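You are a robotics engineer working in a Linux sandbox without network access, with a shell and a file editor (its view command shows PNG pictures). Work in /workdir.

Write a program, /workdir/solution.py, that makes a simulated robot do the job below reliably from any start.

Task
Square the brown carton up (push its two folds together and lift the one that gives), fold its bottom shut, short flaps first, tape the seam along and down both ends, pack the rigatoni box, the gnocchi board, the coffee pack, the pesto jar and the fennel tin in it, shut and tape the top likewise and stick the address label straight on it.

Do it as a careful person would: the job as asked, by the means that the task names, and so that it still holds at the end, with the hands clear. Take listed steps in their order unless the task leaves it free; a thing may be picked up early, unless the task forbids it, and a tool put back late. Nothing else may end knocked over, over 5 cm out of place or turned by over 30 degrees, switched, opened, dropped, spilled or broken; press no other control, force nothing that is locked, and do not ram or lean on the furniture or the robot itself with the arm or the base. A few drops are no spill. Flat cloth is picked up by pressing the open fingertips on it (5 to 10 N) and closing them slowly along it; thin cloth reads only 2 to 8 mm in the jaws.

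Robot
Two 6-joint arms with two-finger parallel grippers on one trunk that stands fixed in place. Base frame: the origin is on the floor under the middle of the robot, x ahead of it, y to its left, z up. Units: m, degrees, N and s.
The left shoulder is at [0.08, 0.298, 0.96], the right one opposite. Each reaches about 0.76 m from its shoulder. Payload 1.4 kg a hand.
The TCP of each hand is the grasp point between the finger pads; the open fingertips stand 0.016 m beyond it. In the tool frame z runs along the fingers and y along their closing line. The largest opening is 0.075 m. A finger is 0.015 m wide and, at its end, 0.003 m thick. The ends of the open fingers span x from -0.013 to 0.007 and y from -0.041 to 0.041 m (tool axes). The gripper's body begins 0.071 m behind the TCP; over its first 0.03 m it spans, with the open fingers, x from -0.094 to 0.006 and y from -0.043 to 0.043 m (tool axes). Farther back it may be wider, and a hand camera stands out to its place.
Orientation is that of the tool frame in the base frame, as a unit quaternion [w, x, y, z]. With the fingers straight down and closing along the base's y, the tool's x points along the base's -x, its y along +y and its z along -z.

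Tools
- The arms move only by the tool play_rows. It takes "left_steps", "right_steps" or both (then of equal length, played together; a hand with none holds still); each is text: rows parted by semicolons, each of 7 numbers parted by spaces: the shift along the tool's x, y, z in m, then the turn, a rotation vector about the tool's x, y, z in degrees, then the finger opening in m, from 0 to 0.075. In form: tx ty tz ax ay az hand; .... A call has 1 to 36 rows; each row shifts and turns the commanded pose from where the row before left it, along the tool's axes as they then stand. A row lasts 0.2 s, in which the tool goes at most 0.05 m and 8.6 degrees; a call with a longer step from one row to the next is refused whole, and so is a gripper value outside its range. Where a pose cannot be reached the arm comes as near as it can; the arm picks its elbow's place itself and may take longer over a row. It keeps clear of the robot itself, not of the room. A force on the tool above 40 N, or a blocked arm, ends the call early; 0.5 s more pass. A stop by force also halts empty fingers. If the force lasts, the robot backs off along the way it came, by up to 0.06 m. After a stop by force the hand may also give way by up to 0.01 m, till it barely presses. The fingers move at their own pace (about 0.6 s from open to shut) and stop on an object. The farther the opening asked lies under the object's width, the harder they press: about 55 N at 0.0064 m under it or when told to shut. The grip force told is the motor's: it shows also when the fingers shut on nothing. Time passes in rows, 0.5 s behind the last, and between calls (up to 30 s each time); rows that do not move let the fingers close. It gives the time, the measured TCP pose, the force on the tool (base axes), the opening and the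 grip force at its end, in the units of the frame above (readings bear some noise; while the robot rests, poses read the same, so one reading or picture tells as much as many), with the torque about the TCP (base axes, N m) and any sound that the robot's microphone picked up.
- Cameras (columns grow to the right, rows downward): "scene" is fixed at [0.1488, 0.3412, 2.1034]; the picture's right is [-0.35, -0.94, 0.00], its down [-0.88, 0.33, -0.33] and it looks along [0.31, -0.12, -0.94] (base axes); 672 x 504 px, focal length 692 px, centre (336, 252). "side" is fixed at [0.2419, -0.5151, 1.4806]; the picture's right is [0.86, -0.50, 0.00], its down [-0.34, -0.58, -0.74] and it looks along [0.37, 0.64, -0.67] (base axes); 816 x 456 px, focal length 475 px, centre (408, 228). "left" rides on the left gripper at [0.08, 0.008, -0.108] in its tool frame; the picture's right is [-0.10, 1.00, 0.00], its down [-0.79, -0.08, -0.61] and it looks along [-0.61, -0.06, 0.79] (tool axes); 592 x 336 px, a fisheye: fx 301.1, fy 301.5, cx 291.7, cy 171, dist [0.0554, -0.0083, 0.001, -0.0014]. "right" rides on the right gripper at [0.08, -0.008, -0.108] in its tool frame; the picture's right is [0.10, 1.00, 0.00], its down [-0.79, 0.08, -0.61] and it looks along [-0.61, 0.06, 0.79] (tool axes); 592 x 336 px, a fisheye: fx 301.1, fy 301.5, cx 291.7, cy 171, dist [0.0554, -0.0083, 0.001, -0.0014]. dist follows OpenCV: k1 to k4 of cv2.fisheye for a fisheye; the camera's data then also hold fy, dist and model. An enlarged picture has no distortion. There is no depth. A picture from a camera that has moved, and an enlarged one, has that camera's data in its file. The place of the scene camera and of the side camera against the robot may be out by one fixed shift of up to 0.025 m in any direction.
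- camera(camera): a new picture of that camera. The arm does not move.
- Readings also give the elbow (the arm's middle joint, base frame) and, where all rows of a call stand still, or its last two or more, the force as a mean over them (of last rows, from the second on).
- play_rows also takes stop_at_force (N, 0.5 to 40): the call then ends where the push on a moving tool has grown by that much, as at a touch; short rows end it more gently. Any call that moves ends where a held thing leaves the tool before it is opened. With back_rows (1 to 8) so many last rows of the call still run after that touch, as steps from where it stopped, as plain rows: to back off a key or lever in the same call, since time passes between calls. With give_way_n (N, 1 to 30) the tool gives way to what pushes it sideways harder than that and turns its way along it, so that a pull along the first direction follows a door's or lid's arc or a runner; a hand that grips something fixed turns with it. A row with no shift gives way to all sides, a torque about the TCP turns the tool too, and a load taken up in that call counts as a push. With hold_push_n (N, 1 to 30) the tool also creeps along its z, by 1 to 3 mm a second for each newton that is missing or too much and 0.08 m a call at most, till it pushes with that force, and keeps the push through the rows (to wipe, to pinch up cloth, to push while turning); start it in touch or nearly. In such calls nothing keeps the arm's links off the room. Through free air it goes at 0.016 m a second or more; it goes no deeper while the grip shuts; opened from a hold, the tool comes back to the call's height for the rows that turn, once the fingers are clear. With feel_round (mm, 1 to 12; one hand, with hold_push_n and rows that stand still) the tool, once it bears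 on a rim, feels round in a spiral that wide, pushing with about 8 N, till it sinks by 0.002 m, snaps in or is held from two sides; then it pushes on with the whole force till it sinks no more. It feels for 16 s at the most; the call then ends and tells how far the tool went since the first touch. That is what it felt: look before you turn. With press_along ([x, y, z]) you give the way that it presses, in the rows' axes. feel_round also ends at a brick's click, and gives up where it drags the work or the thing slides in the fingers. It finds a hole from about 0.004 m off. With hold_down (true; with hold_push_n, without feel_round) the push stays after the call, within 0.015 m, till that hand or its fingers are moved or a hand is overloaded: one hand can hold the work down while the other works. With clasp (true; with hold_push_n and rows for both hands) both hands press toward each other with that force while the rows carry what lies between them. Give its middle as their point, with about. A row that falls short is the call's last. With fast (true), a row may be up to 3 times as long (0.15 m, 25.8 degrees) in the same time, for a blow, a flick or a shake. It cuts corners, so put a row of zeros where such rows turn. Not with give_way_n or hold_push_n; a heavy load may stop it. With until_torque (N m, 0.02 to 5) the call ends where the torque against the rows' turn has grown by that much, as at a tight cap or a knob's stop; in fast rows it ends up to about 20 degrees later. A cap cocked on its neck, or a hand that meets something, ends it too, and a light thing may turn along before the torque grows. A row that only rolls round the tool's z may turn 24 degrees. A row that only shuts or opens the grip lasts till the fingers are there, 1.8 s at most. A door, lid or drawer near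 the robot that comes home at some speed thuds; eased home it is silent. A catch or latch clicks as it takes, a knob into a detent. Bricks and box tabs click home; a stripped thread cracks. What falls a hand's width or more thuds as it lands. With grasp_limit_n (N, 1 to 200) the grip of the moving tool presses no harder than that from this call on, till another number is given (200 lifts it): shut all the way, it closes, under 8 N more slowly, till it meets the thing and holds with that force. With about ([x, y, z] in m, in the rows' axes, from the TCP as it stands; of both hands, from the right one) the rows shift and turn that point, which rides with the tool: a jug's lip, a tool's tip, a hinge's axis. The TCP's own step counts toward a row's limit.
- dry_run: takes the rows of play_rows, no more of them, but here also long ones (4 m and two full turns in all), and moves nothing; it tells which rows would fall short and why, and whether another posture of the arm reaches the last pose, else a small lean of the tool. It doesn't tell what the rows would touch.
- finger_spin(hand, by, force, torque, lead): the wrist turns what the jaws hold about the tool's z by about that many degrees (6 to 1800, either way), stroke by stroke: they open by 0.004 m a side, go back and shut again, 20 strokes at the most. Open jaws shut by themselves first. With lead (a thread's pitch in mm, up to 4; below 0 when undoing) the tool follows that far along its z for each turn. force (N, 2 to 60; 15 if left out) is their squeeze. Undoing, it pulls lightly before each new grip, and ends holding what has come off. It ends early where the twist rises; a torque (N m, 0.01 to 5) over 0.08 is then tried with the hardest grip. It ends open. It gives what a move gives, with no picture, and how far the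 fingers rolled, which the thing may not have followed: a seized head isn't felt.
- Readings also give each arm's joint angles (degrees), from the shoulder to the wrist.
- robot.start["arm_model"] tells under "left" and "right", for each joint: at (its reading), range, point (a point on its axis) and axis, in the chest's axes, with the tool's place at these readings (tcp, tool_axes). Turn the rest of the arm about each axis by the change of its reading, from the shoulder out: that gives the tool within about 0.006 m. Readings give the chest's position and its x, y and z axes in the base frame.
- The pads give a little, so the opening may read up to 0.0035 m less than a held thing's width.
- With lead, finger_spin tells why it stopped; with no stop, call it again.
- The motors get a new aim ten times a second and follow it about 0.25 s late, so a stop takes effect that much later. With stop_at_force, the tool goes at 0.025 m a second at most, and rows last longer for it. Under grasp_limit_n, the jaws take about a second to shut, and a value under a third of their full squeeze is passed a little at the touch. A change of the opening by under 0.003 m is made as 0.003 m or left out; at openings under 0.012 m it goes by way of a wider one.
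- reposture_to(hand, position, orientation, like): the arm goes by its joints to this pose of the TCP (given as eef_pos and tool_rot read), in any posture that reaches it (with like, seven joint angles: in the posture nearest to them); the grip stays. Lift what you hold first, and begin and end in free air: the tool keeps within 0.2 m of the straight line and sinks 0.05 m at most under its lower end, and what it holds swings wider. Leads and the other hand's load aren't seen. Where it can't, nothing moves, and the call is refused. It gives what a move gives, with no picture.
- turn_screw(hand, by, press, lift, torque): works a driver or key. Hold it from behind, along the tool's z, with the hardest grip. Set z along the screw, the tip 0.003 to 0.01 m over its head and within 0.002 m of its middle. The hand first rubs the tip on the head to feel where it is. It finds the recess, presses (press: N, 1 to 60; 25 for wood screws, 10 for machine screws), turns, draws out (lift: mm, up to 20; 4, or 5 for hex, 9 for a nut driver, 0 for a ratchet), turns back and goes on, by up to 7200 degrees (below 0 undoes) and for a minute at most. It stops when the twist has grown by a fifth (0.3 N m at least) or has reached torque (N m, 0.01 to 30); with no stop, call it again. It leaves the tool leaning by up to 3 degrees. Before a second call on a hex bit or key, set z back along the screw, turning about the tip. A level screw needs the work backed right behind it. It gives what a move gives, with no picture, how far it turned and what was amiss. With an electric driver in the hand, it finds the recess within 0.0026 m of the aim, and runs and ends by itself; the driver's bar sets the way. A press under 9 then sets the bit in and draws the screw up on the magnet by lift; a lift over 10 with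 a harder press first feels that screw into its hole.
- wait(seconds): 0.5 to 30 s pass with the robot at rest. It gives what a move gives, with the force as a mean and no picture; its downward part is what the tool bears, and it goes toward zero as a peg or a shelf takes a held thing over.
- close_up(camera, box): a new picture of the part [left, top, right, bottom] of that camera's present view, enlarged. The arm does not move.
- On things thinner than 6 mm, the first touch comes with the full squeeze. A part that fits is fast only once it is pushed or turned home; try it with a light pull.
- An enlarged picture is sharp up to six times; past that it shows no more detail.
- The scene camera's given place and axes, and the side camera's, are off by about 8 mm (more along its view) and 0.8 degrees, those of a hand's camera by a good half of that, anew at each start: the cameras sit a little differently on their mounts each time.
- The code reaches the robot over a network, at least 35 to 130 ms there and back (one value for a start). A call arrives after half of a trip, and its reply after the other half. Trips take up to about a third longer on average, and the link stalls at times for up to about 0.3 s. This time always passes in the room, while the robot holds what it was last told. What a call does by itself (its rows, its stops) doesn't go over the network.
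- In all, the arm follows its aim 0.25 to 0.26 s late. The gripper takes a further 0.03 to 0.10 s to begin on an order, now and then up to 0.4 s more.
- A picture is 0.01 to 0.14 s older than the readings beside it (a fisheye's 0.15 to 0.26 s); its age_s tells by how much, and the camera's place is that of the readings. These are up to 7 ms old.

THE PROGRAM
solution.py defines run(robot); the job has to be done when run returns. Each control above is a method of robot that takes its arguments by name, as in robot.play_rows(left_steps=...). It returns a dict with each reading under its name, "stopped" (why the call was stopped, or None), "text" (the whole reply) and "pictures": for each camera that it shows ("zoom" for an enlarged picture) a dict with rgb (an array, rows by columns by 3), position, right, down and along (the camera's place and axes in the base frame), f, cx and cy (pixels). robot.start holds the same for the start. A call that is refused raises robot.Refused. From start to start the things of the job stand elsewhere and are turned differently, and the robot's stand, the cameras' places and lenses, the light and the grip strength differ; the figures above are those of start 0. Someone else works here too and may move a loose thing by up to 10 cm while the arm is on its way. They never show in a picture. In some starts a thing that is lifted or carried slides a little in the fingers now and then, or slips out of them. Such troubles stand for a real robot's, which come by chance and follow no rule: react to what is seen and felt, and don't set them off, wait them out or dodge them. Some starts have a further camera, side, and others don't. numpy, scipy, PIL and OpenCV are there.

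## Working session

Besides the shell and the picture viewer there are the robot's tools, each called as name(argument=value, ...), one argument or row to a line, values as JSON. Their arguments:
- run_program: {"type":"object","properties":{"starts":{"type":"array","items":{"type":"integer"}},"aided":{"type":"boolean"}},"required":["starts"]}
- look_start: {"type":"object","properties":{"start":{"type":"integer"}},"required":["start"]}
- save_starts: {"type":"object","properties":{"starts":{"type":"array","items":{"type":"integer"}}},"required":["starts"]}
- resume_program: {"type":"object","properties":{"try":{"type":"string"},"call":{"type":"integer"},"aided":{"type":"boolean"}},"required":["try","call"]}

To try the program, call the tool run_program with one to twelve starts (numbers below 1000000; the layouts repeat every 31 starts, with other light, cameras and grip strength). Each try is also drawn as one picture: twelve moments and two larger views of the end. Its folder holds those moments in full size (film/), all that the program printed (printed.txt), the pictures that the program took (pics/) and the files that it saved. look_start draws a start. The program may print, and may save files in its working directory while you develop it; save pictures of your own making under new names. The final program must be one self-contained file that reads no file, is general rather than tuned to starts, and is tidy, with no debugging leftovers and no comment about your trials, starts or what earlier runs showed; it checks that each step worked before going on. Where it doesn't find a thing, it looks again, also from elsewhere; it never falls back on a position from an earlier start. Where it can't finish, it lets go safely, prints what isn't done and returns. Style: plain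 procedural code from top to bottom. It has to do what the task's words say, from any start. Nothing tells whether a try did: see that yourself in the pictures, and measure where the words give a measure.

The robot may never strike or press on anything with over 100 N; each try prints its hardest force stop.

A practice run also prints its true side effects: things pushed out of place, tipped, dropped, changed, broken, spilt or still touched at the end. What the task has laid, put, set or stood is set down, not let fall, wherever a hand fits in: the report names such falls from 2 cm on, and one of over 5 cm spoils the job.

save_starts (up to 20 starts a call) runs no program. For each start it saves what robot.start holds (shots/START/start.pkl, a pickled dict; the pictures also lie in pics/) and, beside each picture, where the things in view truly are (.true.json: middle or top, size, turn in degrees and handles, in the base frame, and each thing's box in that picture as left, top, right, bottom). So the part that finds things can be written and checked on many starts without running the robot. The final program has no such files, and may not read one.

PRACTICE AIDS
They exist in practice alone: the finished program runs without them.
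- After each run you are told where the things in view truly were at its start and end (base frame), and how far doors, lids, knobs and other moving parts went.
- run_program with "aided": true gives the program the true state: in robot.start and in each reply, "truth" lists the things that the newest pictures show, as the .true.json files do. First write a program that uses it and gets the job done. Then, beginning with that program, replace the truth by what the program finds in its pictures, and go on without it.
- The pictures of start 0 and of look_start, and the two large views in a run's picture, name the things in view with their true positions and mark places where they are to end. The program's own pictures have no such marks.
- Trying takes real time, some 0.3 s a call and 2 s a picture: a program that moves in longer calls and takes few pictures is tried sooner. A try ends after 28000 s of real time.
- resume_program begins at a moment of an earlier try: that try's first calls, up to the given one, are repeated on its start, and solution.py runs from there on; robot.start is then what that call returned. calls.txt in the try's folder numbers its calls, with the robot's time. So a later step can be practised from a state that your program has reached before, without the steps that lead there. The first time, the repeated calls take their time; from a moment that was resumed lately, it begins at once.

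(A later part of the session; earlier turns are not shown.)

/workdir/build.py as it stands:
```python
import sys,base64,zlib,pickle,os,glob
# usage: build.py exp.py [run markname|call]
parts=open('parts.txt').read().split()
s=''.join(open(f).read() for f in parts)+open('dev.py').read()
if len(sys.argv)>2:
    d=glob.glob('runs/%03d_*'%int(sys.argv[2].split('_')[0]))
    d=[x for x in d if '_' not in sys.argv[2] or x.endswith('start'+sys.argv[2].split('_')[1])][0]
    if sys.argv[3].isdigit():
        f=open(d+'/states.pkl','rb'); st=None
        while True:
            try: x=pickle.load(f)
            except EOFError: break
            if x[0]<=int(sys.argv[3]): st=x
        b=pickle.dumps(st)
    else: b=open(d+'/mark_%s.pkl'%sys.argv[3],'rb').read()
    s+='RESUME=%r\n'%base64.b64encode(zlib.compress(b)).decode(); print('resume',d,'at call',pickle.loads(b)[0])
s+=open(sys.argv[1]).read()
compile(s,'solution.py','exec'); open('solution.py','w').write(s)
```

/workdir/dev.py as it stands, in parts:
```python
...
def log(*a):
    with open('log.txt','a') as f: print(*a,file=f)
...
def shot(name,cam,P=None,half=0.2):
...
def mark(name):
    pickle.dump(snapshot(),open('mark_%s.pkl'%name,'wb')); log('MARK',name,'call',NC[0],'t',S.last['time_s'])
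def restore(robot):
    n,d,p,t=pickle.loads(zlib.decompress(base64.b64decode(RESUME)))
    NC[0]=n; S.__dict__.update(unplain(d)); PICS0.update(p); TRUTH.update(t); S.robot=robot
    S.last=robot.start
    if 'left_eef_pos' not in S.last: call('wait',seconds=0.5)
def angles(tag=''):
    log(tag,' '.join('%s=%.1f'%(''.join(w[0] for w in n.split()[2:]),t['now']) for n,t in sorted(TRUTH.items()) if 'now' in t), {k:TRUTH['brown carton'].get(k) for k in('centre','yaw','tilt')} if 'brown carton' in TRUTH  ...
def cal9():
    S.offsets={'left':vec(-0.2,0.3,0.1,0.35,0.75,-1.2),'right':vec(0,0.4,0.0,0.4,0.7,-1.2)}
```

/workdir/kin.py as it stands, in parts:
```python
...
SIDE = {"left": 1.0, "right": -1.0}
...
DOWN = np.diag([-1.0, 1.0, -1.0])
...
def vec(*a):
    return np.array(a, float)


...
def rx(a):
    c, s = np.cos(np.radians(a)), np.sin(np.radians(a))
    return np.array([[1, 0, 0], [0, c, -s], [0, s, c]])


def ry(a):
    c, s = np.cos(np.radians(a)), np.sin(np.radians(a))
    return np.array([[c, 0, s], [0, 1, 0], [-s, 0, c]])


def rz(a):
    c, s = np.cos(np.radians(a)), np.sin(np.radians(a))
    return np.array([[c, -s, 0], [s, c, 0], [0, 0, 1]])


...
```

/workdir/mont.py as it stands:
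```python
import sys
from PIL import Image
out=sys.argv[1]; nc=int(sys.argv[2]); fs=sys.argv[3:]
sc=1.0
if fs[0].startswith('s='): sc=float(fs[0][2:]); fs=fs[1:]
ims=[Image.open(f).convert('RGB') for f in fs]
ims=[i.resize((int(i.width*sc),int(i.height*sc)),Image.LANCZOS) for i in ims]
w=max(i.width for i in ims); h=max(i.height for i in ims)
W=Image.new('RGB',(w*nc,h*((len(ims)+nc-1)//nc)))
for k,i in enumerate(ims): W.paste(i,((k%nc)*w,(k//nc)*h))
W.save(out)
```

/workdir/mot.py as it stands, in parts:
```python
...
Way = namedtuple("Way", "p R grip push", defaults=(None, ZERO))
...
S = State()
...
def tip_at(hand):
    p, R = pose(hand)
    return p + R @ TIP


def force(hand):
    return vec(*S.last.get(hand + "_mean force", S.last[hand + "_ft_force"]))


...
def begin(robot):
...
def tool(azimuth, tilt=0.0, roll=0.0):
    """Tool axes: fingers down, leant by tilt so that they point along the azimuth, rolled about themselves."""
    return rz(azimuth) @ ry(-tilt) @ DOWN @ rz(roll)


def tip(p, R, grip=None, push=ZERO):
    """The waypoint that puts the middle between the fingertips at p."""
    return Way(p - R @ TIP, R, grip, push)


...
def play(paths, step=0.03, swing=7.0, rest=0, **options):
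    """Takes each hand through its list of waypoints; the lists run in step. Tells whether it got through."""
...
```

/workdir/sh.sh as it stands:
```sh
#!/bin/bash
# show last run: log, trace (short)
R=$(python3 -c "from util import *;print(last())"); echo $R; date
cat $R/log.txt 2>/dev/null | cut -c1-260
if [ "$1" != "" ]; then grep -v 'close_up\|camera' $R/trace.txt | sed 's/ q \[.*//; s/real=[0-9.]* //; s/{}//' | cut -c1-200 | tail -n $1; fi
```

run_program(
  starts=[9],
  aided=true,
)

```text
start 9: the program ran to its end; ended at 42 s after 22 calls; force stops 0; side effects: none; picture: runs/025_start9/film.png
truly, at the start (base frame, m): brown carton middle [0.41, -0.045, 0.742], turned -90.0 degrees; rigatoni box middle [0.591, 0.324, 0.761], turned 10.0 degrees; brown carton inside top [0.36, -0.045, 0.828], turned -90.0 degrees; gnocchi board middle [0.455, 0.44, 0.748], turned 12.0 degrees; coffee pack middle [0.386, 0.341, 0.76], turned -20.0 degrees; pesto jar middle [0.605, 0.144, 0.766], turned 67.0 degrees; fennel tin middle [0.623, 0.008, 0.76], turned -145.0 degrees; address label middle [0.635, -0.3, 0.815], turned -90.0 degrees; red tape gun middle [0.439, -0.466, 0.769], turned 10.0 degrees; brown carton right bottom flap middle [0.315, -0.25, 0.745], turned to -0.0 degrees (shut 90.0, open 0.0); brown carton back bottom flap middle [0.311, -0.215, 0.752], turned to 0.0 degrees (shut 90.0, open 0.0); brown carton left bottom flap middle [0.315, -0.01, 0.749], turned to 0.0 degrees (shut 90.0, open 0.0); brown carton right wall middle [0.41, -0.25, 0.745], turned to 2.0 degrees (shut 90.0, open 0.0); brown carton left wall middle [0.41, -0.01, 0.749], turned to 2.0 degrees (shut 90.0, open 0.0); brown carton back wall middle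 [0.41, -0.215, 0.752], turned to 178.0 degrees (shut 90.0, open 0.0); brown carton front bottom flap middle [0.311, -0.045, 0.742], turned to 0.0 degrees (shut 90.0, open 0.0)
truly, at the end (base frame, m): brown carton middle [0.412, 0.067, 0.742], turned -93.0 degrees; rigatoni box middle [0.591, 0.324, 0.761], turned 10.0 degrees; brown carton inside top [0.363, 0.07, 0.828], turned -93.0 degrees; gnocchi board middle [0.455, 0.44, 0.748], turned 12.0 degrees; coffee pack middle [0.386, 0.341, 0.76], turned -20.0 degrees; pesto jar middle [0.605, 0.144, 0.766], turned 67.0 degrees; fennel tin middle [0.623, 0.008, 0.76], turned -145.0 degrees; address label middle [0.635, -0.3, 0.815], turned -90.0 degrees; brown carton left wall middle [0.416, 0.126, 0.802], turned to 42.3 degrees (shut 90.0, open 0.0); brown carton left bottom flap middle [0.321, 0.131, 0.802], turned to -0.0 degrees (shut 90.0, open 0.0); brown carton right wall middle [0.402, -0.117, 0.8], turned to 42.3 degrees (shut 90.0, open 0.0); brown carton left top flap middle [0.51, 0.12, 0.802], turned to 0.4 degrees (shut 90.0, open 0.0); brown carton back wall middle [0.405, -0.058, 0.86], turned to 137.7 degrees (shut 90.0, open 0.0); brown carton right top flap middle [0.497, -0.122, 0.799], turned to -0.0 degrees (shut 90.0, open 0.0); brown carton back top flap middle [0.504, -0.064, 0.86], turned to 0.0 degrees (shut 90.0, open 0.0); brown carton right bottom flap middle [0.307, -0.111, 0.799], turned to -0.0 degrees (shut 90.0, open 0.0)
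truly, parts that move: brown carton right bottom flap turns from 90 (shut) to 0 (open) degrees: -0 at the start, -0 to -0 on the way, -0 at the end; brown carton back bottom flap turns from 90 (shut) to 0 (open) degrees: 0 at the start, 0 to 0 on the way, 0 at the end; brown carton left bottom flap turns from 90 (shut) to 0 (open) degrees: 0 at the start, 0 to 0 on the way, -0 at the end; brown carton right wall turns from 90 (shut) to 0 (open) degrees: 2 at the start, 2 to 117 on the way, 42.3 at the end; brown carton left wall turns from 90 (shut) to 0 (open) degrees: 2 at the start, 2 to 117 on the way, 42.3 at the end; brown carton back wall turns from 90 (shut) to 0 (open) degrees: 178 at the start, 63 to 178 on the way, 137.7 at the end; brown carton front bottom flap turns from 90 (shut) to 0 (open) degrees: 0 at the start, 0 to 0.3 on the way, 0.3 at the end; brown carton left top flap turns from 90 (shut) to 0 (open) degrees: 0 at the start, 0 to 0.4 on the way, 0.4 at the end
```

```bash
cd /workdir; ./sh.sh 30; R=runs/025_start9; python3 mont.py v/m.png 3 s=0.65 $R/a?.png $R/b?.png
```

```text
/workdir/runs/025_start9
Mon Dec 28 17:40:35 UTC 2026
a0 bbf=0.0 bw=175.4 lbf=0.0 ltf=0.0 lw=4.6 rbf=-0.0 rw=4.6 {'centre': [0.408, -0.037, 0.742], 'yaw': -90.0, 'tilt': 0}
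   inside {'name': 'brown carton inside', 'top': [0.359, -0.038, 0.829], 'size': [0.228, 0.158], 'yaw': -90.0}
a1 bbf=0.0 btf=0.0 bw=69.5 lbf=0.0 ltf=0.0 lw=110.5 rbf=-0.0 rtf=-0.0 rw=110.5 {'centre': [0.407, -0.038, 0.744], 'yaw': -91.0, 'tilt': 1}
   inside {'name': 'brown carton inside', 'top': [0.358, -0.038, 0.831], 'size': [0.228, 0.158], 'yaw': -91.0}
a2 bbf=0.0 btf=0.0 bw=63.0 lbf=-0.0 ltf=0.4 lw=117.0 rbf=-0.0 rtf=-0.0 rw=117.0 {'centre': [0.409, -0.001, 0.742], 'yaw': -92.0, 'tilt': 0}
   inside {'name': 'brown carton inside', 'top': [0.359, 0.001, 0.829], 'size': [0.228, 0.158], 'yaw': -92.0}
a3 bbf=0.0 btf=0.0 bw=122.7 lbf=-0.0 ltf=0.4 lw=57.3 rbf=-0.0 rtf=-0.0 rw=57.3 {'centre': [0.412, 0.025, 0.742], 'yaw': -91.0, 'tilt': 0}
   inside {'name': 'brown carton inside', 'top': [0.362, 0.027, 0.828], 'size': [0.228, 0.158], 'yaw': -91.0}
MARK free call 12 t 25.2
b0 bbf=0.0 btf=0.0 bw=134.9 fbf=0.3 lbf=-0.0 ltf=0.4 lw=45.1 rbf=-0.0 rtf=-0.0 rw=45.1 {'centre': [0.412, 0.029, 0.742], 'yaw': -91.0, 'tilt': 0}
   inside {'name': 'brown carton inside', 'top': [0.363, 0.03, 0.828], 'size': [0.228, 0.158], 'yaw': -91.0}
MARK pre call 14 t 28.6
gap [0.0056 0.2321 0.011 ] [-0.26  4.99  1.68] [ 0.42 -5.07 -1.22]
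b1 bbf=0.0 btf=0.0 bw=160.1 fbf=0.3 lbf=-0.0 ltf=0.4 lw=19.9 rbf=-0.0 rtf=-0.0 rw=19.9 {'centre': [0.416, 0.078, 0.76], 'yaw': -94.0, 'tilt': 9}
   inside {'name': 'brown carton inside', 'top': [0.368, 0.094, 0.846], 'size': [0.228, 0.158], 'yaw': -94.0}
gap [-0.0016  0.2107 -0.0008] [-6.39  0.58 -1.81] [-5.91  0.21 -1.41]
b2 bbf=0.0 btf=0.0 bw=137.7 fbf=0.3 lbf=-0.0 ltf=0.4 lw=42.3 rbf=-0.0 rtf=-0.0 rw=42.3 {'centre': [0.412, 0.067, 0.742], 'yaw': -93.0, 'tilt': 0}
   inside {'name': 'brown carton inside', 'top': [0.363, 0.07, 0.828], 'size': [0.228, 0.158], 'yaw': -93.0}
MARK hang call 18 t 36.7
b3 bbf=0.0 btf=0.0 bw=137.7 fbf=0.3 lbf=-0.0 ltf=0.4 lw=42.3 rbf=-0.0 rtf=-0.0 rw=42.3 {'centre': [0.412, 0.067, 0.742], 'yaw': -93.0, 'tilt': 0}
   inside {'name': 'brown carton inside', 'top': [0.363, 0.07, 0.828], 'size': [0.228, 0.158], 'yaw': -93.0}
b4 bbf=0.0 btf=0.0 bw=137.7 fbf=0.3 lbf=-0.0 ltf=0.4 lw=42.3 rbf=-0.0 rtf=-0.0 rw=42.3 {'centre': [0.412, 0.067, 0.742], 'yaw': -93.0, 'tilt': 0}
   inside {'name': 'brown carton inside', 'top': [0.363, 0.07, 0.828], 'size': [0.228, 0.158], 'yaw': -93.0}
MARK stand call 22 t 41.6
    l cmd [0.407  0.0902 0.7548] err [-1.7  4.  -2.3] rot [ 1.4 -0.  -0.2] F [-1.3  3.6  5.6] M [0.02, -0.01, -0.03] w 0.0000
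3 play_rows t=8.0 
    l cmd [0.407  0.0902 0.7548] err [-5.4 -1.8  1. ] rot [-0.5  1.4 -0.4] F [ 4.8 20.6 -1.3] M [0.5, -0.06, 0.01] w 0.0000
    r cmd [ 0.4069 -0.338   0.7663] err [-0.1 13.5 -2.7] rot [ 4.5  0.2 -0. ] F [ -0.5 -21.5  -1.7] M [-0.35, -0.07, 0.09] w 0.0000
5 play_rows t=14.9 
    l cmd [0.407  0.0933 0.7526] err [-4.5  3.5 -2.3] rot [1.3 1.2 0.1] F [-1.4  5.5  6.5] M [0.13, 0.03, 0.02] w 0.0000
    r cmd [ 0.4038 -0.1086  0.9163] err [-0.8  3.7  0.1] rot [1.  0.3 0.1] F [-1.  -2.4 -0.1] M [0.05, 0.03, 0.02] w 0.0000
7 play_rows t=16.2 
    r cmd [ 0.4038 -0.0933  0.9036] err [-1.  -4.6  1.3] rot [-1.   0.3  0.1] F [-4.5 -3.9 -0.7] M [-0.06, -0.02, 0.07] w 0.0000
8 play_rows t=18.2 
    l cmd [0.367  0.1933 0.8726] err [ 0.1 -0.2 -2.9] rot [0.4 0.5 0.1] F [ 1.7  0.8 -4. ] M [0.08, 0.02, 0.02] w 0.0000
9 play_rows t=21.0 
    r cmd [ 0.4022 -0.0517  0.8696] err [ -2.5 -15.7  -0.4] rot [-4.1  0.5 -0.2] F [ 2.84 -2.29  4.26] M [-0.12, 0.09, -0.01] w 0.0000
11 play_rows t=25.2 
    r cmd [ 0.4038 -0.2484  0.8979] err [-0.7  0.  -0.6] rot [-0.5  0.4 -0.6] F [4.3 1.8 0.6] M [-0.01, 0.01, -0.01] w 0.0000
13 play_rows t=28.6 
    l cmd [0.3664 0.085  0.8319] err [2.9 0.6 3.1] rot [-0.3 -0.5  0.7] F [0.8 1.5 5.2] M [0.01, 0.1, -0.01] w 0.0000
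    r cmd [ 0.3664 -0.211   0.8319] err [ 3.6 -3.8  0.3] rot [-0.8 -0.3 -1. ] F [-0.2 -4.1  3.8] M [0.07, 0.04, 0.04] w 0.0000
15 play_rows t=31.3 
    l cmd [0.3664 0.068  0.8319] err [ 1.3 -8.6  8.8] rot [-2.  -1.3 -1.4] F [-0.26  4.99  1.68] M [-0.01, -0.09, 0.15] w 0.0000
    r cmd [ 0.3664 -0.194   0.8319] err [-4.1  4.3 -1.5] rot [1.2 1.1 1.5] F [ 0.42 -5.07 -1.22] M [0.1, -0.03, -0.1] w 0.0000
17 play_rows t=36.7 
    l cmd [0.4182 0.091  0.9606] err [ -0.6 -15.7   9.3] rot [-4.8  0.9  0.8] F [-6.39  0.58 -1.81] M [0.03, -0.02, 0.05] w 0.0000
    r cmd [ 0.4182 -0.171   0.9606] err [ 0.9 17.3 10.1] rot [ 5.1  0.4 -1.1] F [-5.91  0.21 -1.41] M [-0.05, -0.06, -0.02] w 0.0000
19 play_rows t=39.1 
    l cmd [0.4182 0.091  0.9256] err [ -1.  -14.8  10.7] rot [-4.7  1.   0.8] F [-0.42 -0.23  1.57] M [0.05, 0.05, 0.04] w 0.0000
    r cmd [ 0.4182 -0.171   0.9256] err [-0.3 16.3 11.7] rot [ 5.   1.  -1.1] F [-0.24 -0.02  1.72] M [-0.05, 0.06, -0.02] w 0.0000
21 play_rows t=41.6 
    l cmd [0.4146 0.128  0.9246] err [-1.6 -1.  -1.9] rot [0.  0.7 0.4] F [ 3.75 -0.89  0.01] M [-0.04, 0.03, 0.01] w 0.0000
    r cmd [ 0.4146 -0.208   0.9246] err [-0.8  1.1 -0.1] rot [ 0.   0.7 -0.3] F [ 4.91 -0.03  0.1 ] M [0.02, 0.06, -0.05] w 0.0000
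```

View /workdir/v/m.png

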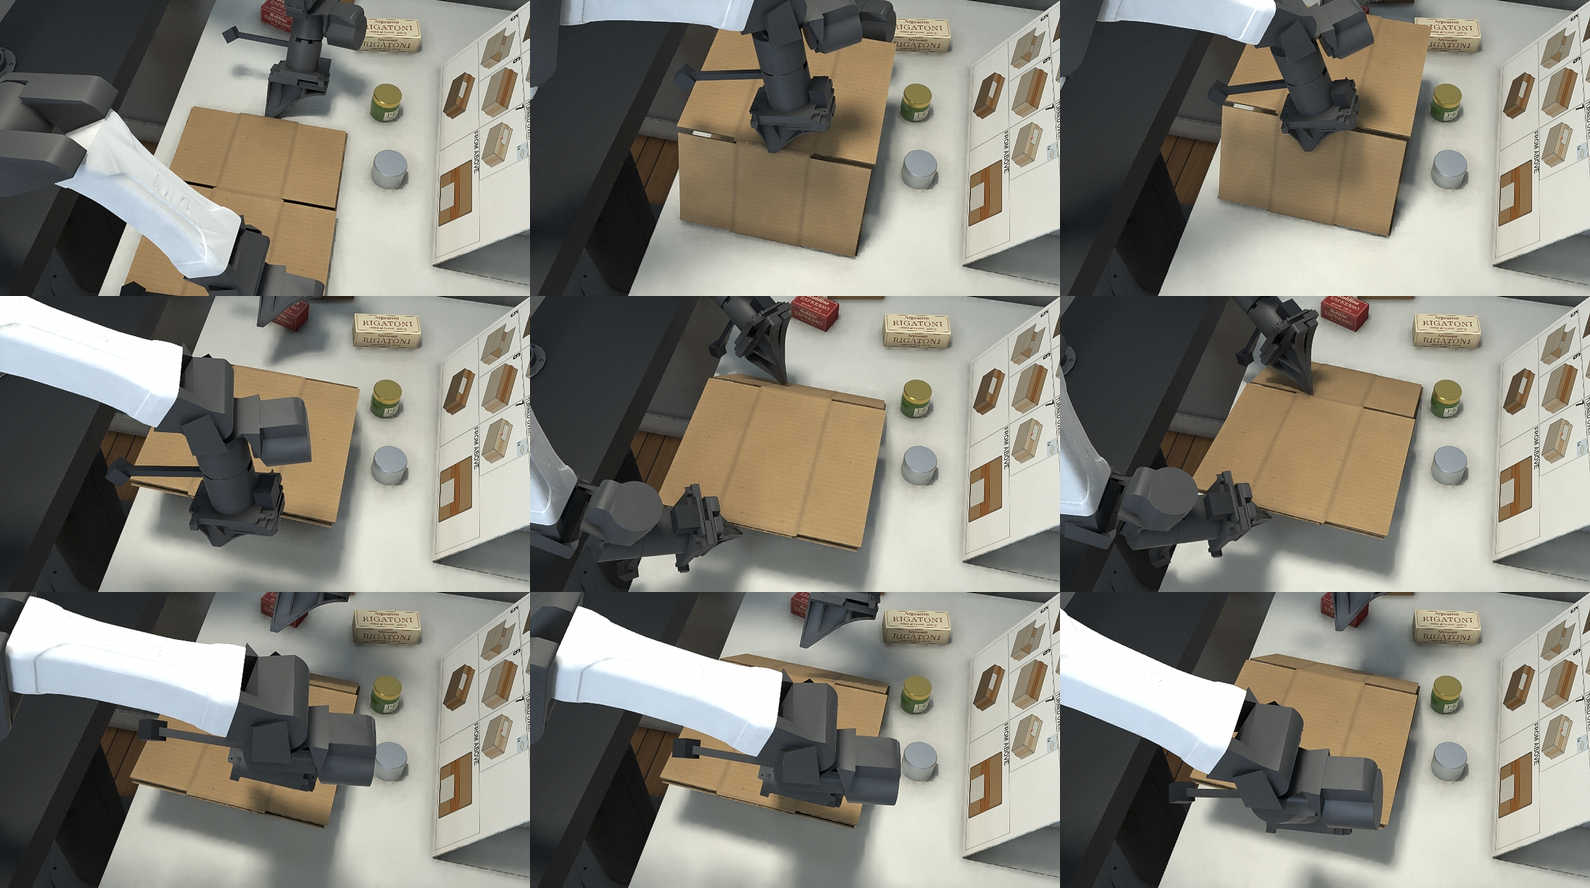

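```bash
cd /workdir; cat > e11.py <<'EOF'
def look(n,c=vec(0.41,-0.05,0.86)):
    shot(n,'side',c,0.40); angles(n)
def sin(a): return np.sin(np.radians(a))
def cos(a): return np.cos(np.radians(a))
def ramp(a,xs,ys): return float(np.interp(a,xs,ys))
def square(C):
    def L(a,f):
        shift=ramp(a,[65,95],[0,0.03])
        tl=ramp(a,[60,95],[12,38])
        return tip(C+vec(0,0.127-shift,ramp(a,[50,65],[0.001,0.007])),rx(-tl)@DOWN,0,-f*Y-ramp(a,[40,60],[4,0])*Z*(f>0))
    def Rr(a,f,up=0.006):
        s,c=sin(a),cos(a); shift=ramp(a,[65,95],[0,0.03])
        el=np.degrees(np.arctan2(0.17*s,0.24+0.17*c)); R=ry(-12*min(1,a/60))@rx(ramp(a,[40,100],[-8,-30]))@DOWN
        fold=C+vec(0,-0.12-0.173*c-0.003*s-shift,0.003+0.173*s-0.003*c*(a>60))
        depth=ramp(a,[0,35,90,135],[0.006-up,0.012,0.016,0.026])
        return tip(fold+R@vec(0,-0.003-depth*0.16,depth),R,0,f*(rx(-el)@Y))
    l,r=L(2,0),Rr(2,0,0)
    play({'left':[(l.p+0.01*Y+0.06*Z,l.R,0),(l.p+0.004*Y+0.006*Z,l.R,0)],'right':[(r.p-0.012*Y+0.06*Z,r.R,0),(r.p-0.012*Y,r.R,0)]},step=0.025,rest=1)
    play({'left':[L(2,0.01)]},step=0.006)
    play({'left':[L(2,4),L(2,14),L(2,28)],'right':[Rr(2,5,0),Rr(2,14,0.002),Rr(2,28,0.010)]},step=0.008,rest=1)
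    look('a0')
    arc=[(10,22),(20,16),(35,10),(50,8),(60,6),(70,5),(80,5),(90,4),(100,4)]
    play({'left':[L(a,f) for a,f in arc],'right':[Rr(a,f) for a,f in arc]},step=0.012,rest=1)
    look('a1'); mark('hundred')
    p,R=S.cmd['left'][:2]
    back=lambda k: Way(p-k*R@Z+0.5*k*Y,R)
    play({'left':[back(0.01),back(0.06),back(0.15)],'right':[Rr(104,3),Rr(110,3),Rr(116,3)]},step=0.015)
    look('a2')
    play({'right':[Rr(a,3) for a in (125,130,136,138)]},step=0.015,rest=5)
    look('a3')
    play({'right':[Rr(a,0) for a in range(130,59,-10)]},step=0.025,rest=1)
    look('a4'); mark('free')
def run(robot):
    begin(robot); cal9()
    C=vec(0.41,-0.045,0.74)
    square(C)
EOF
python3 build.py e11.py
```

```text
(no output)
```

run_program(
  starts=[9],
  aided=true,
)

```text
start 9: the program ran to its end; ended at 25 s after 12 calls; force stops 0; side effects: none; picture: runs/026_start9/film.png
truly, at the start (base frame, m): brown carton middle [0.41, -0.045, 0.742], turned -90.0 degrees; rigatoni box middle [0.591, 0.324, 0.761], turned 10.0 degrees; brown carton inside top [0.36, -0.045, 0.828], turned -90.0 degrees; gnocchi board middle [0.455, 0.44, 0.748], turned 12.0 degrees; coffee pack middle [0.386, 0.341, 0.76], turned -20.0 degrees; pesto jar middle [0.605, 0.144, 0.766], turned 67.0 degrees; fennel tin middle [0.623, 0.008, 0.76], turned -145.0 degrees; address label middle [0.635, -0.3, 0.815], turned -90.0 degrees; red tape gun middle [0.439, -0.466, 0.769], turned 10.0 degrees; brown carton right bottom flap middle [0.315, -0.25, 0.745], turned to -0.0 degrees (shut 90.0, open 0.0); brown carton back bottom flap middle [0.311, -0.215, 0.752], turned to 0.0 degrees (shut 90.0, open 0.0); brown carton left bottom flap middle [0.315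, -0.01, 0.749], turned to 0.0 degrees (shut 90.0, open 0.0); brown carton right wall middle [0.41, -0.25, 0.745], turned to 2.0 degrees (shut 90.0, open 0.0); brown carton left wall middle [0.41, -0.01, 0.749], turned to 2.0 degrees (shut 90.0, open 0.0); brown carton back wall middle [0.41, -0.215, 0.752], turned to 178.0 degrees (shut 90.0, open 0.0); brown carton front bottom flap middle [0.311, -0.045, 0.742], turned to 0.0 degrees (shut 90.0, open 0.0)
truly, at the end (base frame, m): brown carton middle [0.409, -0.049, 0.742], turned -90.0 degrees; rigatoni box middle [0.591, 0.324, 0.761], turned 10.0 degrees; brown carton inside top [0.36, -0.049, 0.828], turned -90.0 degrees; gnocchi board middle [0.455, 0.44, 0.748], turned 12.0 degrees; coffee pack middle [0.386, 0.341, 0.76], turned -20.0 degrees; pesto jar middle [0.605, 0.144, 0.766], turned 67.0 degrees; fennel tin middle [0.623, 0.008, 0.76], turned -145.0 degrees; address label middle [0.635, -0.3, 0.815], turned -90.0 degrees; brown carton right wall middle [0.408, -0.19, 0.826], turned to 76.8 degrees (shut 90.0, open 0.0); brown carton right top flap middle [0.503, -0.191, 0.826], turned to 0.0 degrees (shut 90.0, open 0.0); brown carton right bottom flap middle [0.313, -0.189, 0.826], turned to -0.0 degrees (shut 90.0, open 0.0); brown carton back wall middle [0.409, -0.088, 0.911], turned to 103.2 degrees (shut 90.0, open 0.0); brown carton left wall middle [0.41, 0.054, 0.827], turned to 76.8 degrees (shut 90.0, open 0.0); brown carton back top flap middle [0.508, -0.088, 0.911], turned to 0.0 degrees (shut 90.0, open 0.0); brown carton back bottom flap middle [0.31, -0.087, 0.911], turned to 0.0 degrees (shut 90.0, open 0.0); brown carton left bottom flap middle [0.315, 0.054, 0.827], turned to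 0.0 degrees (shut 90.0, open 0.0)
truly, parts that move: brown carton right bottom flap turns from 90 (shut) to 0 (open) degrees: -0 at the start, -0 to -0 on the way, -0 at the end; brown carton back bottom flap turns from 90 (shut) to 0 (open) degrees: 0 at the start, 0 to 0 on the way, 0 at the end; brown carton left bottom flap turns from 90 (shut) to 0 (open) degrees: 0 at the start, 0 to 0 on the way, 0 at the end; brown carton right wall turns from 90 (shut) to 0 (open) degrees: 2 at the start, 2 to 134.2 on the way, 76.8 at the end; brown carton left wall turns from 90 (shut) to 0 (open) degrees: 2 at the start, 2 to 134.2 on the way, 76.8 at the end; brown carton back wall turns from 90 (shut) to 0 (open) degrees: 178 at the start, 45.8 to 178 on the way, 103.2 at the end; brown carton front bottom flap turns from 90 (shut) to 0 (open) degrees: 0 at the start, 0 to 0.6 on the way, 0.6 at the end; brown carton left top flap turns from 90 (shut) to 0 (open) degrees: 0 at the start, 0 to 0 on the way, 0 at the end
```

```bash
cd /workdir; ./sh.sh 22
```

```text
/workdir/runs/026_start9
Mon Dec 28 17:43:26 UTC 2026
a0 bbf=0.0 bw=175.4 fbf=0.0 lbf=0.0 ltf=0.0 lw=4.6 rbf=-0.0 rw=4.6 {'centre': [0.405, -0.039, 0.743], 'yaw': -89.0, 'tilt': 1}
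a1 bbf=0.0 btf=0.0 bw=90.6 fbf=0.0 lbf=0.0 ltf=0.0 lw=89.4 rbf=-0.0 rtf=0.0 rw=89.4 {'centre': [0.408, -0.062, 0.744], 'yaw': -90.0, 'tilt': 1}
MARK hundred call 6 t 13.9
a2 bbf=0.0 btf=0.0 bw=70.8 fbf=0.0 lbf=0.0 ltf=0.0 lw=109.2 rbf=-0.0 rtf=0.0 rw=109.2 {'centre': [0.409, -0.051, 0.742], 'yaw': -90.0, 'tilt': 0}
a3 bbf=0.0 btf=0.0 bw=45.8 fbf=0.6 ftf=0.1 lbf=0.0 ltf=0.0 lw=134.2 rbf=-0.0 rtf=0.0 rw=134.2 {'centre': [0.409, -0.049, 0.742], 'yaw': -90.0, 'tilt': 0}
a4 bbf=0.0 btf=0.0 bw=103.2 fbf=0.6 ftf=0.1 lbf=0.0 ltf=0.0 lw=76.8 rbf=-0.0 rtf=0.0 rw=76.8 {'centre': [0.409, -0.049, 0.742], 'yaw': -90.0, 'tilt': 0}
MARK free call 12 t 25.1
1 play_rows t=3.2 
    l cmd [0.407  0.0893 0.7627] err [-1.7  0.8  1.2] rot [ 0.2  0.1 -0.4] F [-1.5  0.4  2.2] M [0.05, 0.03, -0.03] w 0.0000
    r cmd [ 0.4069 -0.3526  0.7591] err [-1.   1.2  1. ] rot [ 0.6 -0.   0.1] F [-3.6  0.5  2. ] M [0.04, 0.05, 0.02] w 0.0000
2 play_rows t=4.3 
    l cmd [0.407  0.0853 0.7567] err [-1.9  3.  -1.7] rot [ 0.7 -0.  -0.3] F [-3.8  2.5  1.4] M [-0.02, 0.07, -0.02] w 0.0000
3 play_rows t=8.0 
    l cmd [0.407  0.0853 0.7567] err [-7.9 -5.8  2.9] rot [-1.4  2.3  0.3] F [ 4.6 19.6 -2.7] M [0.35, -0.14, 0.04] w 0.0000
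    r cmd [ 0.4069 -0.3378  0.7683] err [ 0.4 12.7 -2.6] rot [ 4.  -0.1  0.1] F [  0.2 -23.4  -1.7] M [-0.26, -0.03, 0.05] w 0.0000
5 play_rows t=13.9 
    l cmd [0.407  0.0619 0.7596] err [-0.8  7.5 -4.7] rot [ 2.9  0.2 -0.1] F [0.2 5.5 0.3] M [0.2, -0.03, -0.05] w 0.0000
    r cmd [ 0.4069 -0.1741  0.9143] err [-4.2 -9.1  8.7] rot [-2.4  0.9  1.1] F [-2.2 -4.7  9.2] M [-0.01, -0.02, 0.04] w 0.0000
7 play_rows t=18.1 
    l cmd [0.407  0.2292 0.8778] err [ 0.5  0.8 -3.6] rot [0.5 0.4 0.3] F [ 4.5  1.2 -1.9] M [0.04, 0.03, 0.05] w 0.0000
    r cmd [ 0.4074 -0.1304  0.8975] err [-4.3  0.9  1.6] rot [ 0.6  1.  -0. ] F [-4.2 -3.8  4. ] M [-0.04, 0.02, 0.01] w 0.0000
9 play_rows t=21.5 
    r cmd [ 0.4081 -0.0796  0.8554] err [-1.1  4.1 -1.1] rot [ 1.4  0.1 -0.2] F [-5.72 -6.01  0.41] M [0.04, -0.01, 0.03] w 0.0000
11 play_rows t=25.1 
    r cmd [ 0.4063 -0.2585  0.8956] err [ 0.5 -0.8 -1.1] rot [-0.6  0.1 -0.3] F [ 1.   0.6 -0.2] M [-0.02, -0.02, -0.06] w 0.0000
```

```bash
cd /workdir; cat > x.py <<'EOF'
def look(n,c=vec(0.41,-0.05,0.88),half=0.40):
    shot(n,'side',c,half); angles(n)
def sin(a): return np.sin(np.radians(a))
def cos(a): return np.cos(np.radians(a))
def ramp(a,xs,ys): return float(np.interp(a,xs,ys))
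def hands(c,pitch,F,half,f=0,be=30):
    return {h:tip(c+F@vec(0,s*half,0),F@ry(-pitch)@rx(-s*be)@DOWN,0,-s*f*F@Y) for h,s in SIDE.items()}
def both(seq): return {h:[w[h] for w in seq] for h in SIDE}
I=np.eye(3)
EOF
sed -i "s/s+=open(sys.argv\[1\]).read()/s+=open('x.py').read()+open(sys.argv[1]).read()/" build.py
cat > e12.py <<'EOF'
def run(robot):
    restore(robot)
    c=vec(0.409-0.03,-0.069,0.828)
    play(both([hands(c+0.08*Z,30,I,0.19),hands(c,62,I,0.14)]),rest=1)
    look('b0'); mark('pre')
    play(both([hands(c,62,I,0.123),hands(c,62,I,0.123,7)]),step=0.006,rest=2)
    log('gap',tip_at('left')-tip_at('right'),force('left'),force('right')); look('b1')
    top=vec(0.42,-0.04,0.74+0.1415+0.03)
    play(both([hands(c+0.06*Z,55,I,0.123,7),hands(top+0.045*Z,30,I,0.123,7),hands(top+0.035*Z,-5,I,0.123,7)]),step=0.015,swing=5,rest=2)
    log('gap',tip_at('left')-tip_at('right'),force('left'),force('right')); look('b2'); mark('hang')
    play(both([hands(top,-5,I,0.123,7)]),step=0.008,rest=2); look('b3')
    play(both([hands(top,-5,I,0.123),hands(top,10,I,0.16)]),step=0.01,rest=2); look('b4'); mark('stand')
EOF
python3 build.py e12.py 26 free
```

```text
resume runs/026_start9 at call 12
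```

resume_program(
  try="026_start9",
  call=12,
  aided=true,
)

```text
start 9: the program ran to its end; ended at 42 s after 10 calls; force stops 0; side effects: none; picture: runs/027_start9/film.png
truly, at the start (base frame, m): brown carton middle [0.41, -0.045, 0.742], turned -90.0 degrees; rigatoni box middle [0.591, 0.324, 0.761], turned 10.0 degrees; brown carton inside top [0.36, -0.045, 0.828], turned -90.0 degrees; gnocchi board middle [0.455, 0.44, 0.748], turned 12.0 degrees; coffee pack middle [0.386, 0.341, 0.76], turned -20.0 degrees; pesto jar middle [0.605, 0.144, 0.766], turned 67.0 degrees; fennel tin middle [0.623, 0.008, 0.76], turned -145.0 degrees; address label middle [0.635, -0.3, 0.815], turned -90.0 degrees; red tape gun middle [0.439, -0.466, 0.769], turned 10.0 degrees; brown carton right bottom flap middle [0.315, -0.25, 0.745], turned to -0.0 degrees (shut 90.0, open 0.0); brown carton back bottom flap middle [0.311, -0.215, 0.752], turned to 0.0 degrees (shut 90.0, open 0.0); brown carton left bottom flap middle [0.315, -0.01, 0.749], turned to 0.0 degrees (shut 90.0, open 0.0); brown carton right wall middle [0.41, -0.25, 0.745], turned to 2.0 degrees (shut 90.0, open 0.0); brown carton left wall middle [0.41, -0.01, 0.749], turned to 2.0 degrees (shut 90.0, open 0.0); brown carton back wall middle [0.41, -0.215, 0.752], turned to 178.0 degrees (shut 90.0, open 0.0); brown carton front bottom flap middle [0.311, -0.045, 0.742], turned to 0.0 degrees (shut 90.0, open 0.0)
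truly, at the end (base frame, m): brown carton middle [0.331, -0.036, 0.881], turned -89.0 degrees; rigatoni box middle [0.591, 0.324, 0.761], turned 10.0 degrees; brown carton inside top [0.417, -0.034, 0.931], turned -89.0 degrees; gnocchi board middle [0.455, 0.44, 0.748], turned 12.0 degrees; coffee pack middle [0.386, 0.341, 0.76], turned -20.0 degrees; pesto jar middle [0.605, 0.144, 0.766], turned 67.0 degrees; fennel tin middle [0.623, 0.008, 0.76], turned -145.0 degrees; address label middle [0.635, -0.3, 0.815], turned -90.0 degrees; brown carton left wall middle [0.415, 0.082, 0.881], turned to 86.3 degrees (shut 90.0, open 0.0); brown carton right wall middle [0.42, -0.161, 0.881], turned to 86.3 degrees (shut 90.0, open 0.0); brown carton left bottom flap middle [0.415, 0.082, 0.976], turned to 0.0 degrees (shut 90.0, open 0.0); brown carton right bottom flap middle [0.42, -0.16, 0.976], turned to 1.4 degrees (shut 90.0, open 0.0); brown carton left top flap middle [0.415, 0.082, 0.787], turned to 0.0 degrees (shut 90.0, open 0.0); brown carton right top flap middle [0.42, -0.161, 0.787], turned to -0.0 degrees (shut 90.0, open 0.0); brown carton front bottom flap middle [0.331, -0.036, 0.98], turned to 0.6 degrees (shut 90.0, open 0.0); brown carton back wall middle [0.504, -0.043, 0.881], turned to 93.7 degrees (shut 90.0, open 0.0)
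truly, parts that move: brown carton right bottom flap turns from 90 (shut) to 0 (open) degrees: -0 at the start, -0 to 1.7 on the way, 1.4 at the end; brown carton back bottom flap turns from 90 (shut) to 0 (open) degrees: 0 at the start, 0 to 0 on the way, 0 at the end; brown carton left bottom flap turns from 90 (shut) to 0 (open) degrees: 0 at the start, 0 to 0 on the way, 0 at the end; brown carton right wall turns from 90 (shut) to 0 (open) degrees: 2 at the start, 2 to 134.2 on the way, 86.3 at the end; brown carton left wall turns from 90 (shut) to 0 (open) degrees: 2 at the start, 2 to 134.2 on the way, 86.3 at the end; brown carton back wall turns from 90 (shut) to 0 (open) degrees: 178 at the start, 45.8 to 178 on the way, 93.7 at the end; brown carton front bottom flap turns from 90 (shut) to 0 (open) degrees: 0 at the start, 0 to 0.6 on the way, 0.6 at the end; brown carton left top flap turns from 90 (shut) to 0 (open) degrees: 0 at the start, 0 to 0 on the way, 0 at the end
```

```bash
cd /workdir; ./sh.sh 18; R=runs/027_start9; python3 mont.py v/m.png 3 s=0.65 $R/b?.png
```

```text
/workdir/runs/027_start9
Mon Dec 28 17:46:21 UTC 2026
b0 bbf=0.0 btf=0.0 bw=103.3 fbf=0.6 ftf=0.1 lbf=0.0 ltf=0.0 lw=76.7 rbf=-0.0 rtf=0.0 rw=76.7 {'centre': [0.409, -0.049, 0.742], 'yaw': -90.0, 'tilt': 0}
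MARK pre call 14 t 28.4
gap [0.0041 0.249  0.0014] [-0.25  8.98 -0.66] [-0.33 -5.36 -0.8 ]
b1 bbf=0.0 btf=0.0 bw=98.6 fbf=0.6 ftf=0.1 lbf=0.0 ltf=0.0 lw=81.4 rbf=1.7 rtf=0.0 rw=81.4 {'centre': [0.412, -0.057, 0.742], 'yaw': -91.0, 'tilt': 0}
gap [-0.004   0.2491 -0.0005] [-7.22  7.79 -2.12] [-5.53 -6.46 -1.99]
b2 bbf=0.0 btf=0.0 bw=93.5 fbf=0.6 ftf=0.1 lbf=0.0 ltf=0.0 lw=86.5 rbf=1.4 rtf=0.0 rw=86.5 {'centre': [0.326, -0.038, 0.944], 'yaw': -88.0, 'tilt': 106}
MARK hang call 18 t 36.5
b3 bbf=0.0 btf=0.0 bw=93.0 fbf=0.6 ftf=0.1 lbf=0.0 ltf=0.0 lw=87.0 rbf=1.4 rtf=0.0 rw=87.0 {'centre': [0.33, -0.038, 0.888], 'yaw': -89.0, 'tilt': 91}
b4 bbf=0.0 btf=0.0 bw=93.7 fbf=0.6 ftf=0.1 lbf=0.0 ltf=0.0 lw=86.3 rbf=1.4 rtf=-0.0 rw=86.3 {'centre': [0.331, -0.036, 0.881], 'yaw': -89.0, 'tilt': 90}
MARK stand call 22 t 41.4
13 play_rows t=28.4 
    l cmd [0.3654 0.079  0.8319] err [-0.8 -0.9 -0.8] rot [-0.1  0.5 -0.2] F [0.3 0.1 3.6] M [0.01, 0.13, 0.0] w 0.0000
    r cmd [ 0.3654 -0.217   0.8319] err [-0.4 -0.2 -0.2] rot [-0.1 -0.1  0.2] F [0.2 0.  3.6] M [-0.01, 0.08, 0.02] w 0.0000
15 play_rows t=31.2 
    l cmd [0.3654 0.062  0.8319] err [3.6 1.4 1.7] rot [ 0.7 -0.9  0.8] F [-0.25  8.98 -0.66] M [0.02, -0.07, 0.06] w 0.0000
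    r cmd [ 0.3654 -0.2     0.8319] err [-0.3 -1.3  0.5] rot [-0.2  0.3 -0.2] F [-0.33 -5.36 -0.8 ] M [0.01, -0.07, -0.1] w 0.0000
17 play_rows t=36.5 
    l cmd [0.4182 0.091  0.9606] err [-3.1  2.  -0.7] rot [ 0.7  0.3 -0.2] F [-7.22  7.79 -2.12] M [0.15, -0.05, -0.06] w 0.0000
    r cmd [ 0.4182 -0.171   0.9606] err [ 0.6 -0.8 -0.2] rot [-0.7 -0.4 -0. ] F [-5.53 -6.46 -1.99] M [-0.18, -0.07, -0.02] w 0.0000
19 play_rows t=38.9 
    l cmd [0.4182 0.091  0.9256] err [-3.7  2.4  1.1] rot [ 0.5  0.7 -0. ] F [-0.58  6.1   1.53] M [0.24, -0.02, -0.02] w 0.0000
    r cmd [ 0.4182 -0.171   0.9256] err [-0.6 -0.7  1.9] rot [-0.6  0.  -0. ] F [-0.27 -5.41  1.18] M [-0.25, 0.05, -0.09] w 0.0000
21 play_rows t=41.4 
    l cmd [0.4146 0.128  0.9246] err [-0.7 -0.8 -2.1] rot [-0.1  0.5  0.1] F [ 5.34 -1.22  0.27] M [-0.04, 0.09, 0.01] w 0.0000
    r cmd [ 0.4146 -0.208   0.9246] err [-1.8  0.3 -0.6] rot [-0.3  0.6 -0.2] F [ 4.21 -0.12  0.42] M [-0.06, 0.1, -0.02] w 0.0000
```

View /workdir/v/m.png

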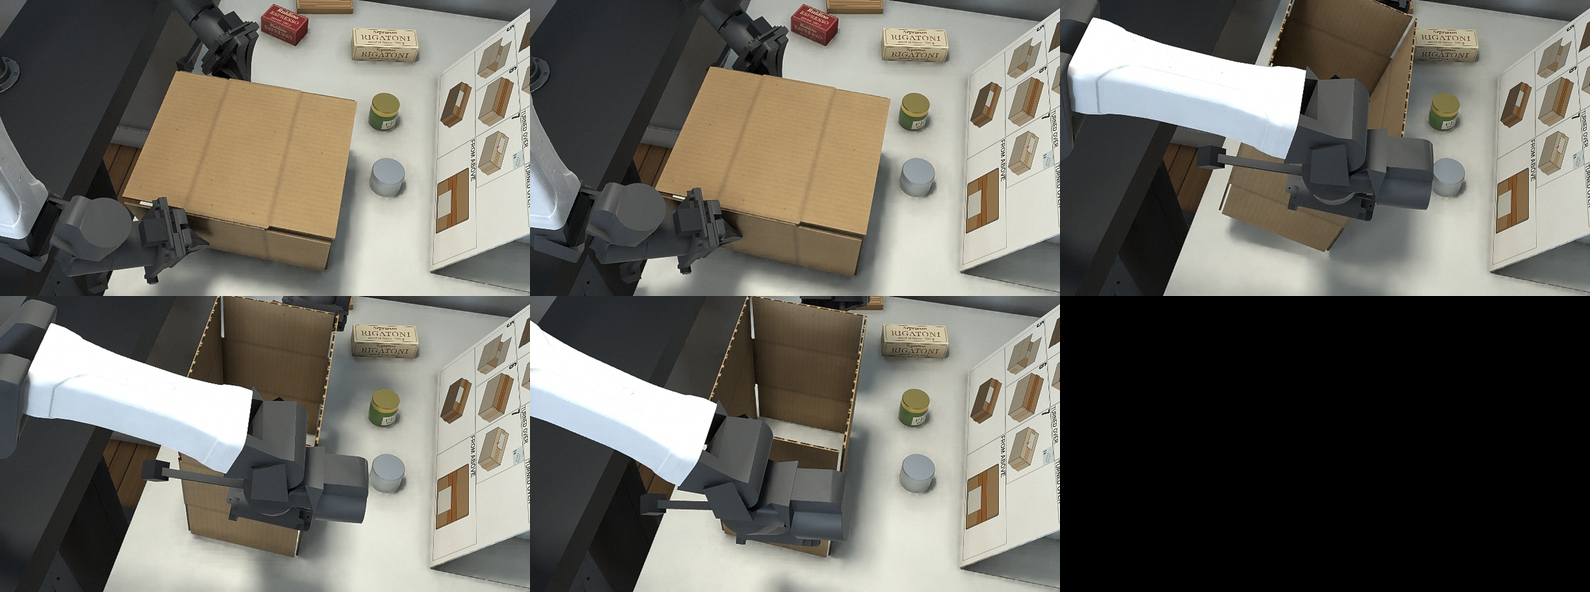

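```bash
cd /workdir; cat > e13.py <<'EOF'
def run(robot):
    restore(robot)
    F=rz(1); c=vec(0.417,-0.039,0.933)
    def short(a,r=0.05,off=0.0):
        tl=ramp(a,[60,120],[32,20])
        return {h:tip(c+F@vec(0,s*(0.1215-r*sin(a)+(0.007+off)*cos(a)),r*cos(a)+(0.003+off)*sin(a)),F@tool(-90*s,tl),0.06) for h,s in SIDE.items()}
    play(both([short(0,0.05,0.05),short(0,0.05,0.015)]),rest=1); look('a0'); mark('pre')
    for top in (90,120,135,150):
        play(both([short(a) for a in range(0,top+1,15)]),step=0.015,rest=1); look('b%d'%top)
        log(force('left'),force('right'))
        play(both([short(a) for a in range(top,-1,-15)]),step=0.025,rest=1); look('c%d'%top); mark('c%d'%top)
EOF
python3 build.py e13.py 27 stand
```

```text
resume runs/027_start9 at call 22
```

resume_program(
  try="027_start9",
  call=22,
  aided=true,
)

```text
start 9: the program ran to its end; ended at 70 s after 18 calls; force stops 0; side effects: none; picture: runs/028_start9/film.png
truly, at the start (base frame, m): brown carton middle [0.41, -0.045, 0.742], turned -90.0 degrees; rigatoni box middle [0.591, 0.324, 0.761], turned 10.0 degrees; brown carton inside top [0.36, -0.045, 0.828], turned -90.0 degrees; gnocchi board middle [0.455, 0.44, 0.748], turned 12.0 degrees; coffee pack middle [0.386, 0.341, 0.76], turned -20.0 degrees; pesto jar middle [0.605, 0.144, 0.766], turned 67.0 degrees; fennel tin middle [0.623, 0.008, 0.76], turned -145.0 degrees; address label middle [0.635, -0.3, 0.815], turned -90.0 degrees; red tape gun middle [0.439, -0.466, 0.769], turned 10.0 degrees; brown carton right bottom flap middle [0.315, -0.25, 0.745], turned to -0.0 degrees (shut 90.0, open 0.0); brown carton back bottom flap middle [0.311, -0.215, 0.752], turned to 0.0 degrees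 (shut 90.0, open 0.0); brown carton left bottom flap middle [0.315, -0.01, 0.749], turned to 0.0 degrees (shut 90.0, open 0.0); brown carton right wall middle [0.41, -0.25, 0.745], turned to 2.0 degrees (shut 90.0, open 0.0); brown carton left wall middle [0.41, -0.01, 0.749], turned to 2.0 degrees (shut 90.0, open 0.0); brown carton back wall middle [0.41, -0.215, 0.752], turned to 178.0 degrees (shut 90.0, open 0.0); brown carton front bottom flap middle [0.311, -0.045, 0.742], turned to 0.0 degrees (shut 90.0, open 0.0)
truly, at the end (base frame, m): brown carton middle [0.335, -0.041, 0.881], turned -86.0 degrees; rigatoni box middle [0.591, 0.324, 0.761], turned 10.0 degrees; brown carton inside top [0.422, -0.035, 0.931], turned -86.0 degrees; gnocchi board middle [0.455, 0.44, 0.748], turned 12.0 degrees; coffee pack middle [0.386, 0.341, 0.76], turned -20.0 degrees; pesto jar middle [0.605, 0.144, 0.766], turned 67.0 degrees; fennel tin middle [0.623, 0.008, 0.76], turned -145.0 degrees; address label middle [0.635, -0.3, 0.815], turned -90.0 degrees; brown carton left bottom flap middle [0.415, 0.042, 0.943], turned to 77.2 degrees (shut 90.0, open 0.0); brown carton right bottom flap middle [0.429, -0.117, 0.943], turned to 77.3 degrees (shut 90.0, open 0.0); brown carton left wall middle [0.413, 0.084, 0.881], turned to 87.7 degrees (shut 90.0, open 0.0); brown carton right wall middle [0.431, -0.159, 0.881], turned to 87.7 degrees (shut 90.0, open 0.0); brown carton front bottom flap middle [0.334, -0.041, 0.98], turned to -1.4 degrees (shut 90.0, open 0.0); brown carton back bottom flap middle [0.51, -0.035, 0.98], turned to -1.4 degrees (shut 90.0, open 0.0); brown carton back wall middle [0.509, -0.035, 0.881], turned to 92.3 degrees (shut 90.0, open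 0.0); brown carton left top flap middle [0.413, 0.084, 0.787], turned to 0.0 degrees (shut 90.0, open 0.0)
truly, parts that move: brown carton right bottom flap turns from 90 (shut) to 0 (open) degrees: -0 at the start, -0 to 142.9 on the way, 77.3 at the end; brown carton back bottom flap turns from 90 (shut) to 0 (open) degrees: 0 at the start, -4.2 to 0 on the way, -1.4 at the end; brown carton left bottom flap turns from 90 (shut) to 0 (open) degrees: 0 at the start, 0 to 142.1 on the way, 77.2 at the end; brown carton right wall turns from 90 (shut) to 0 (open) degrees: 2 at the start, 2 to 87.8 on the way, 87.7 at the end; brown carton left wall turns from 90 (shut) to 0 (open) degrees: 2 at the start, 2 to 87.8 on the way, 87.7 at the end; brown carton back wall turns from 90 (shut) to 0 (open) degrees: 178 at the start, 92.2 to 178 on the way, 92.3 at the end; brown carton front bottom flap turns from 90 (shut) to 0 (open) degrees: 0 at the start, -3.9 to 0.6 on the way, -1.4 at the end; brown carton right top flap turns from 90 (shut) to 0 (open) degrees: 0 at the start, 0 to 0 on the way, -0 at the end
```

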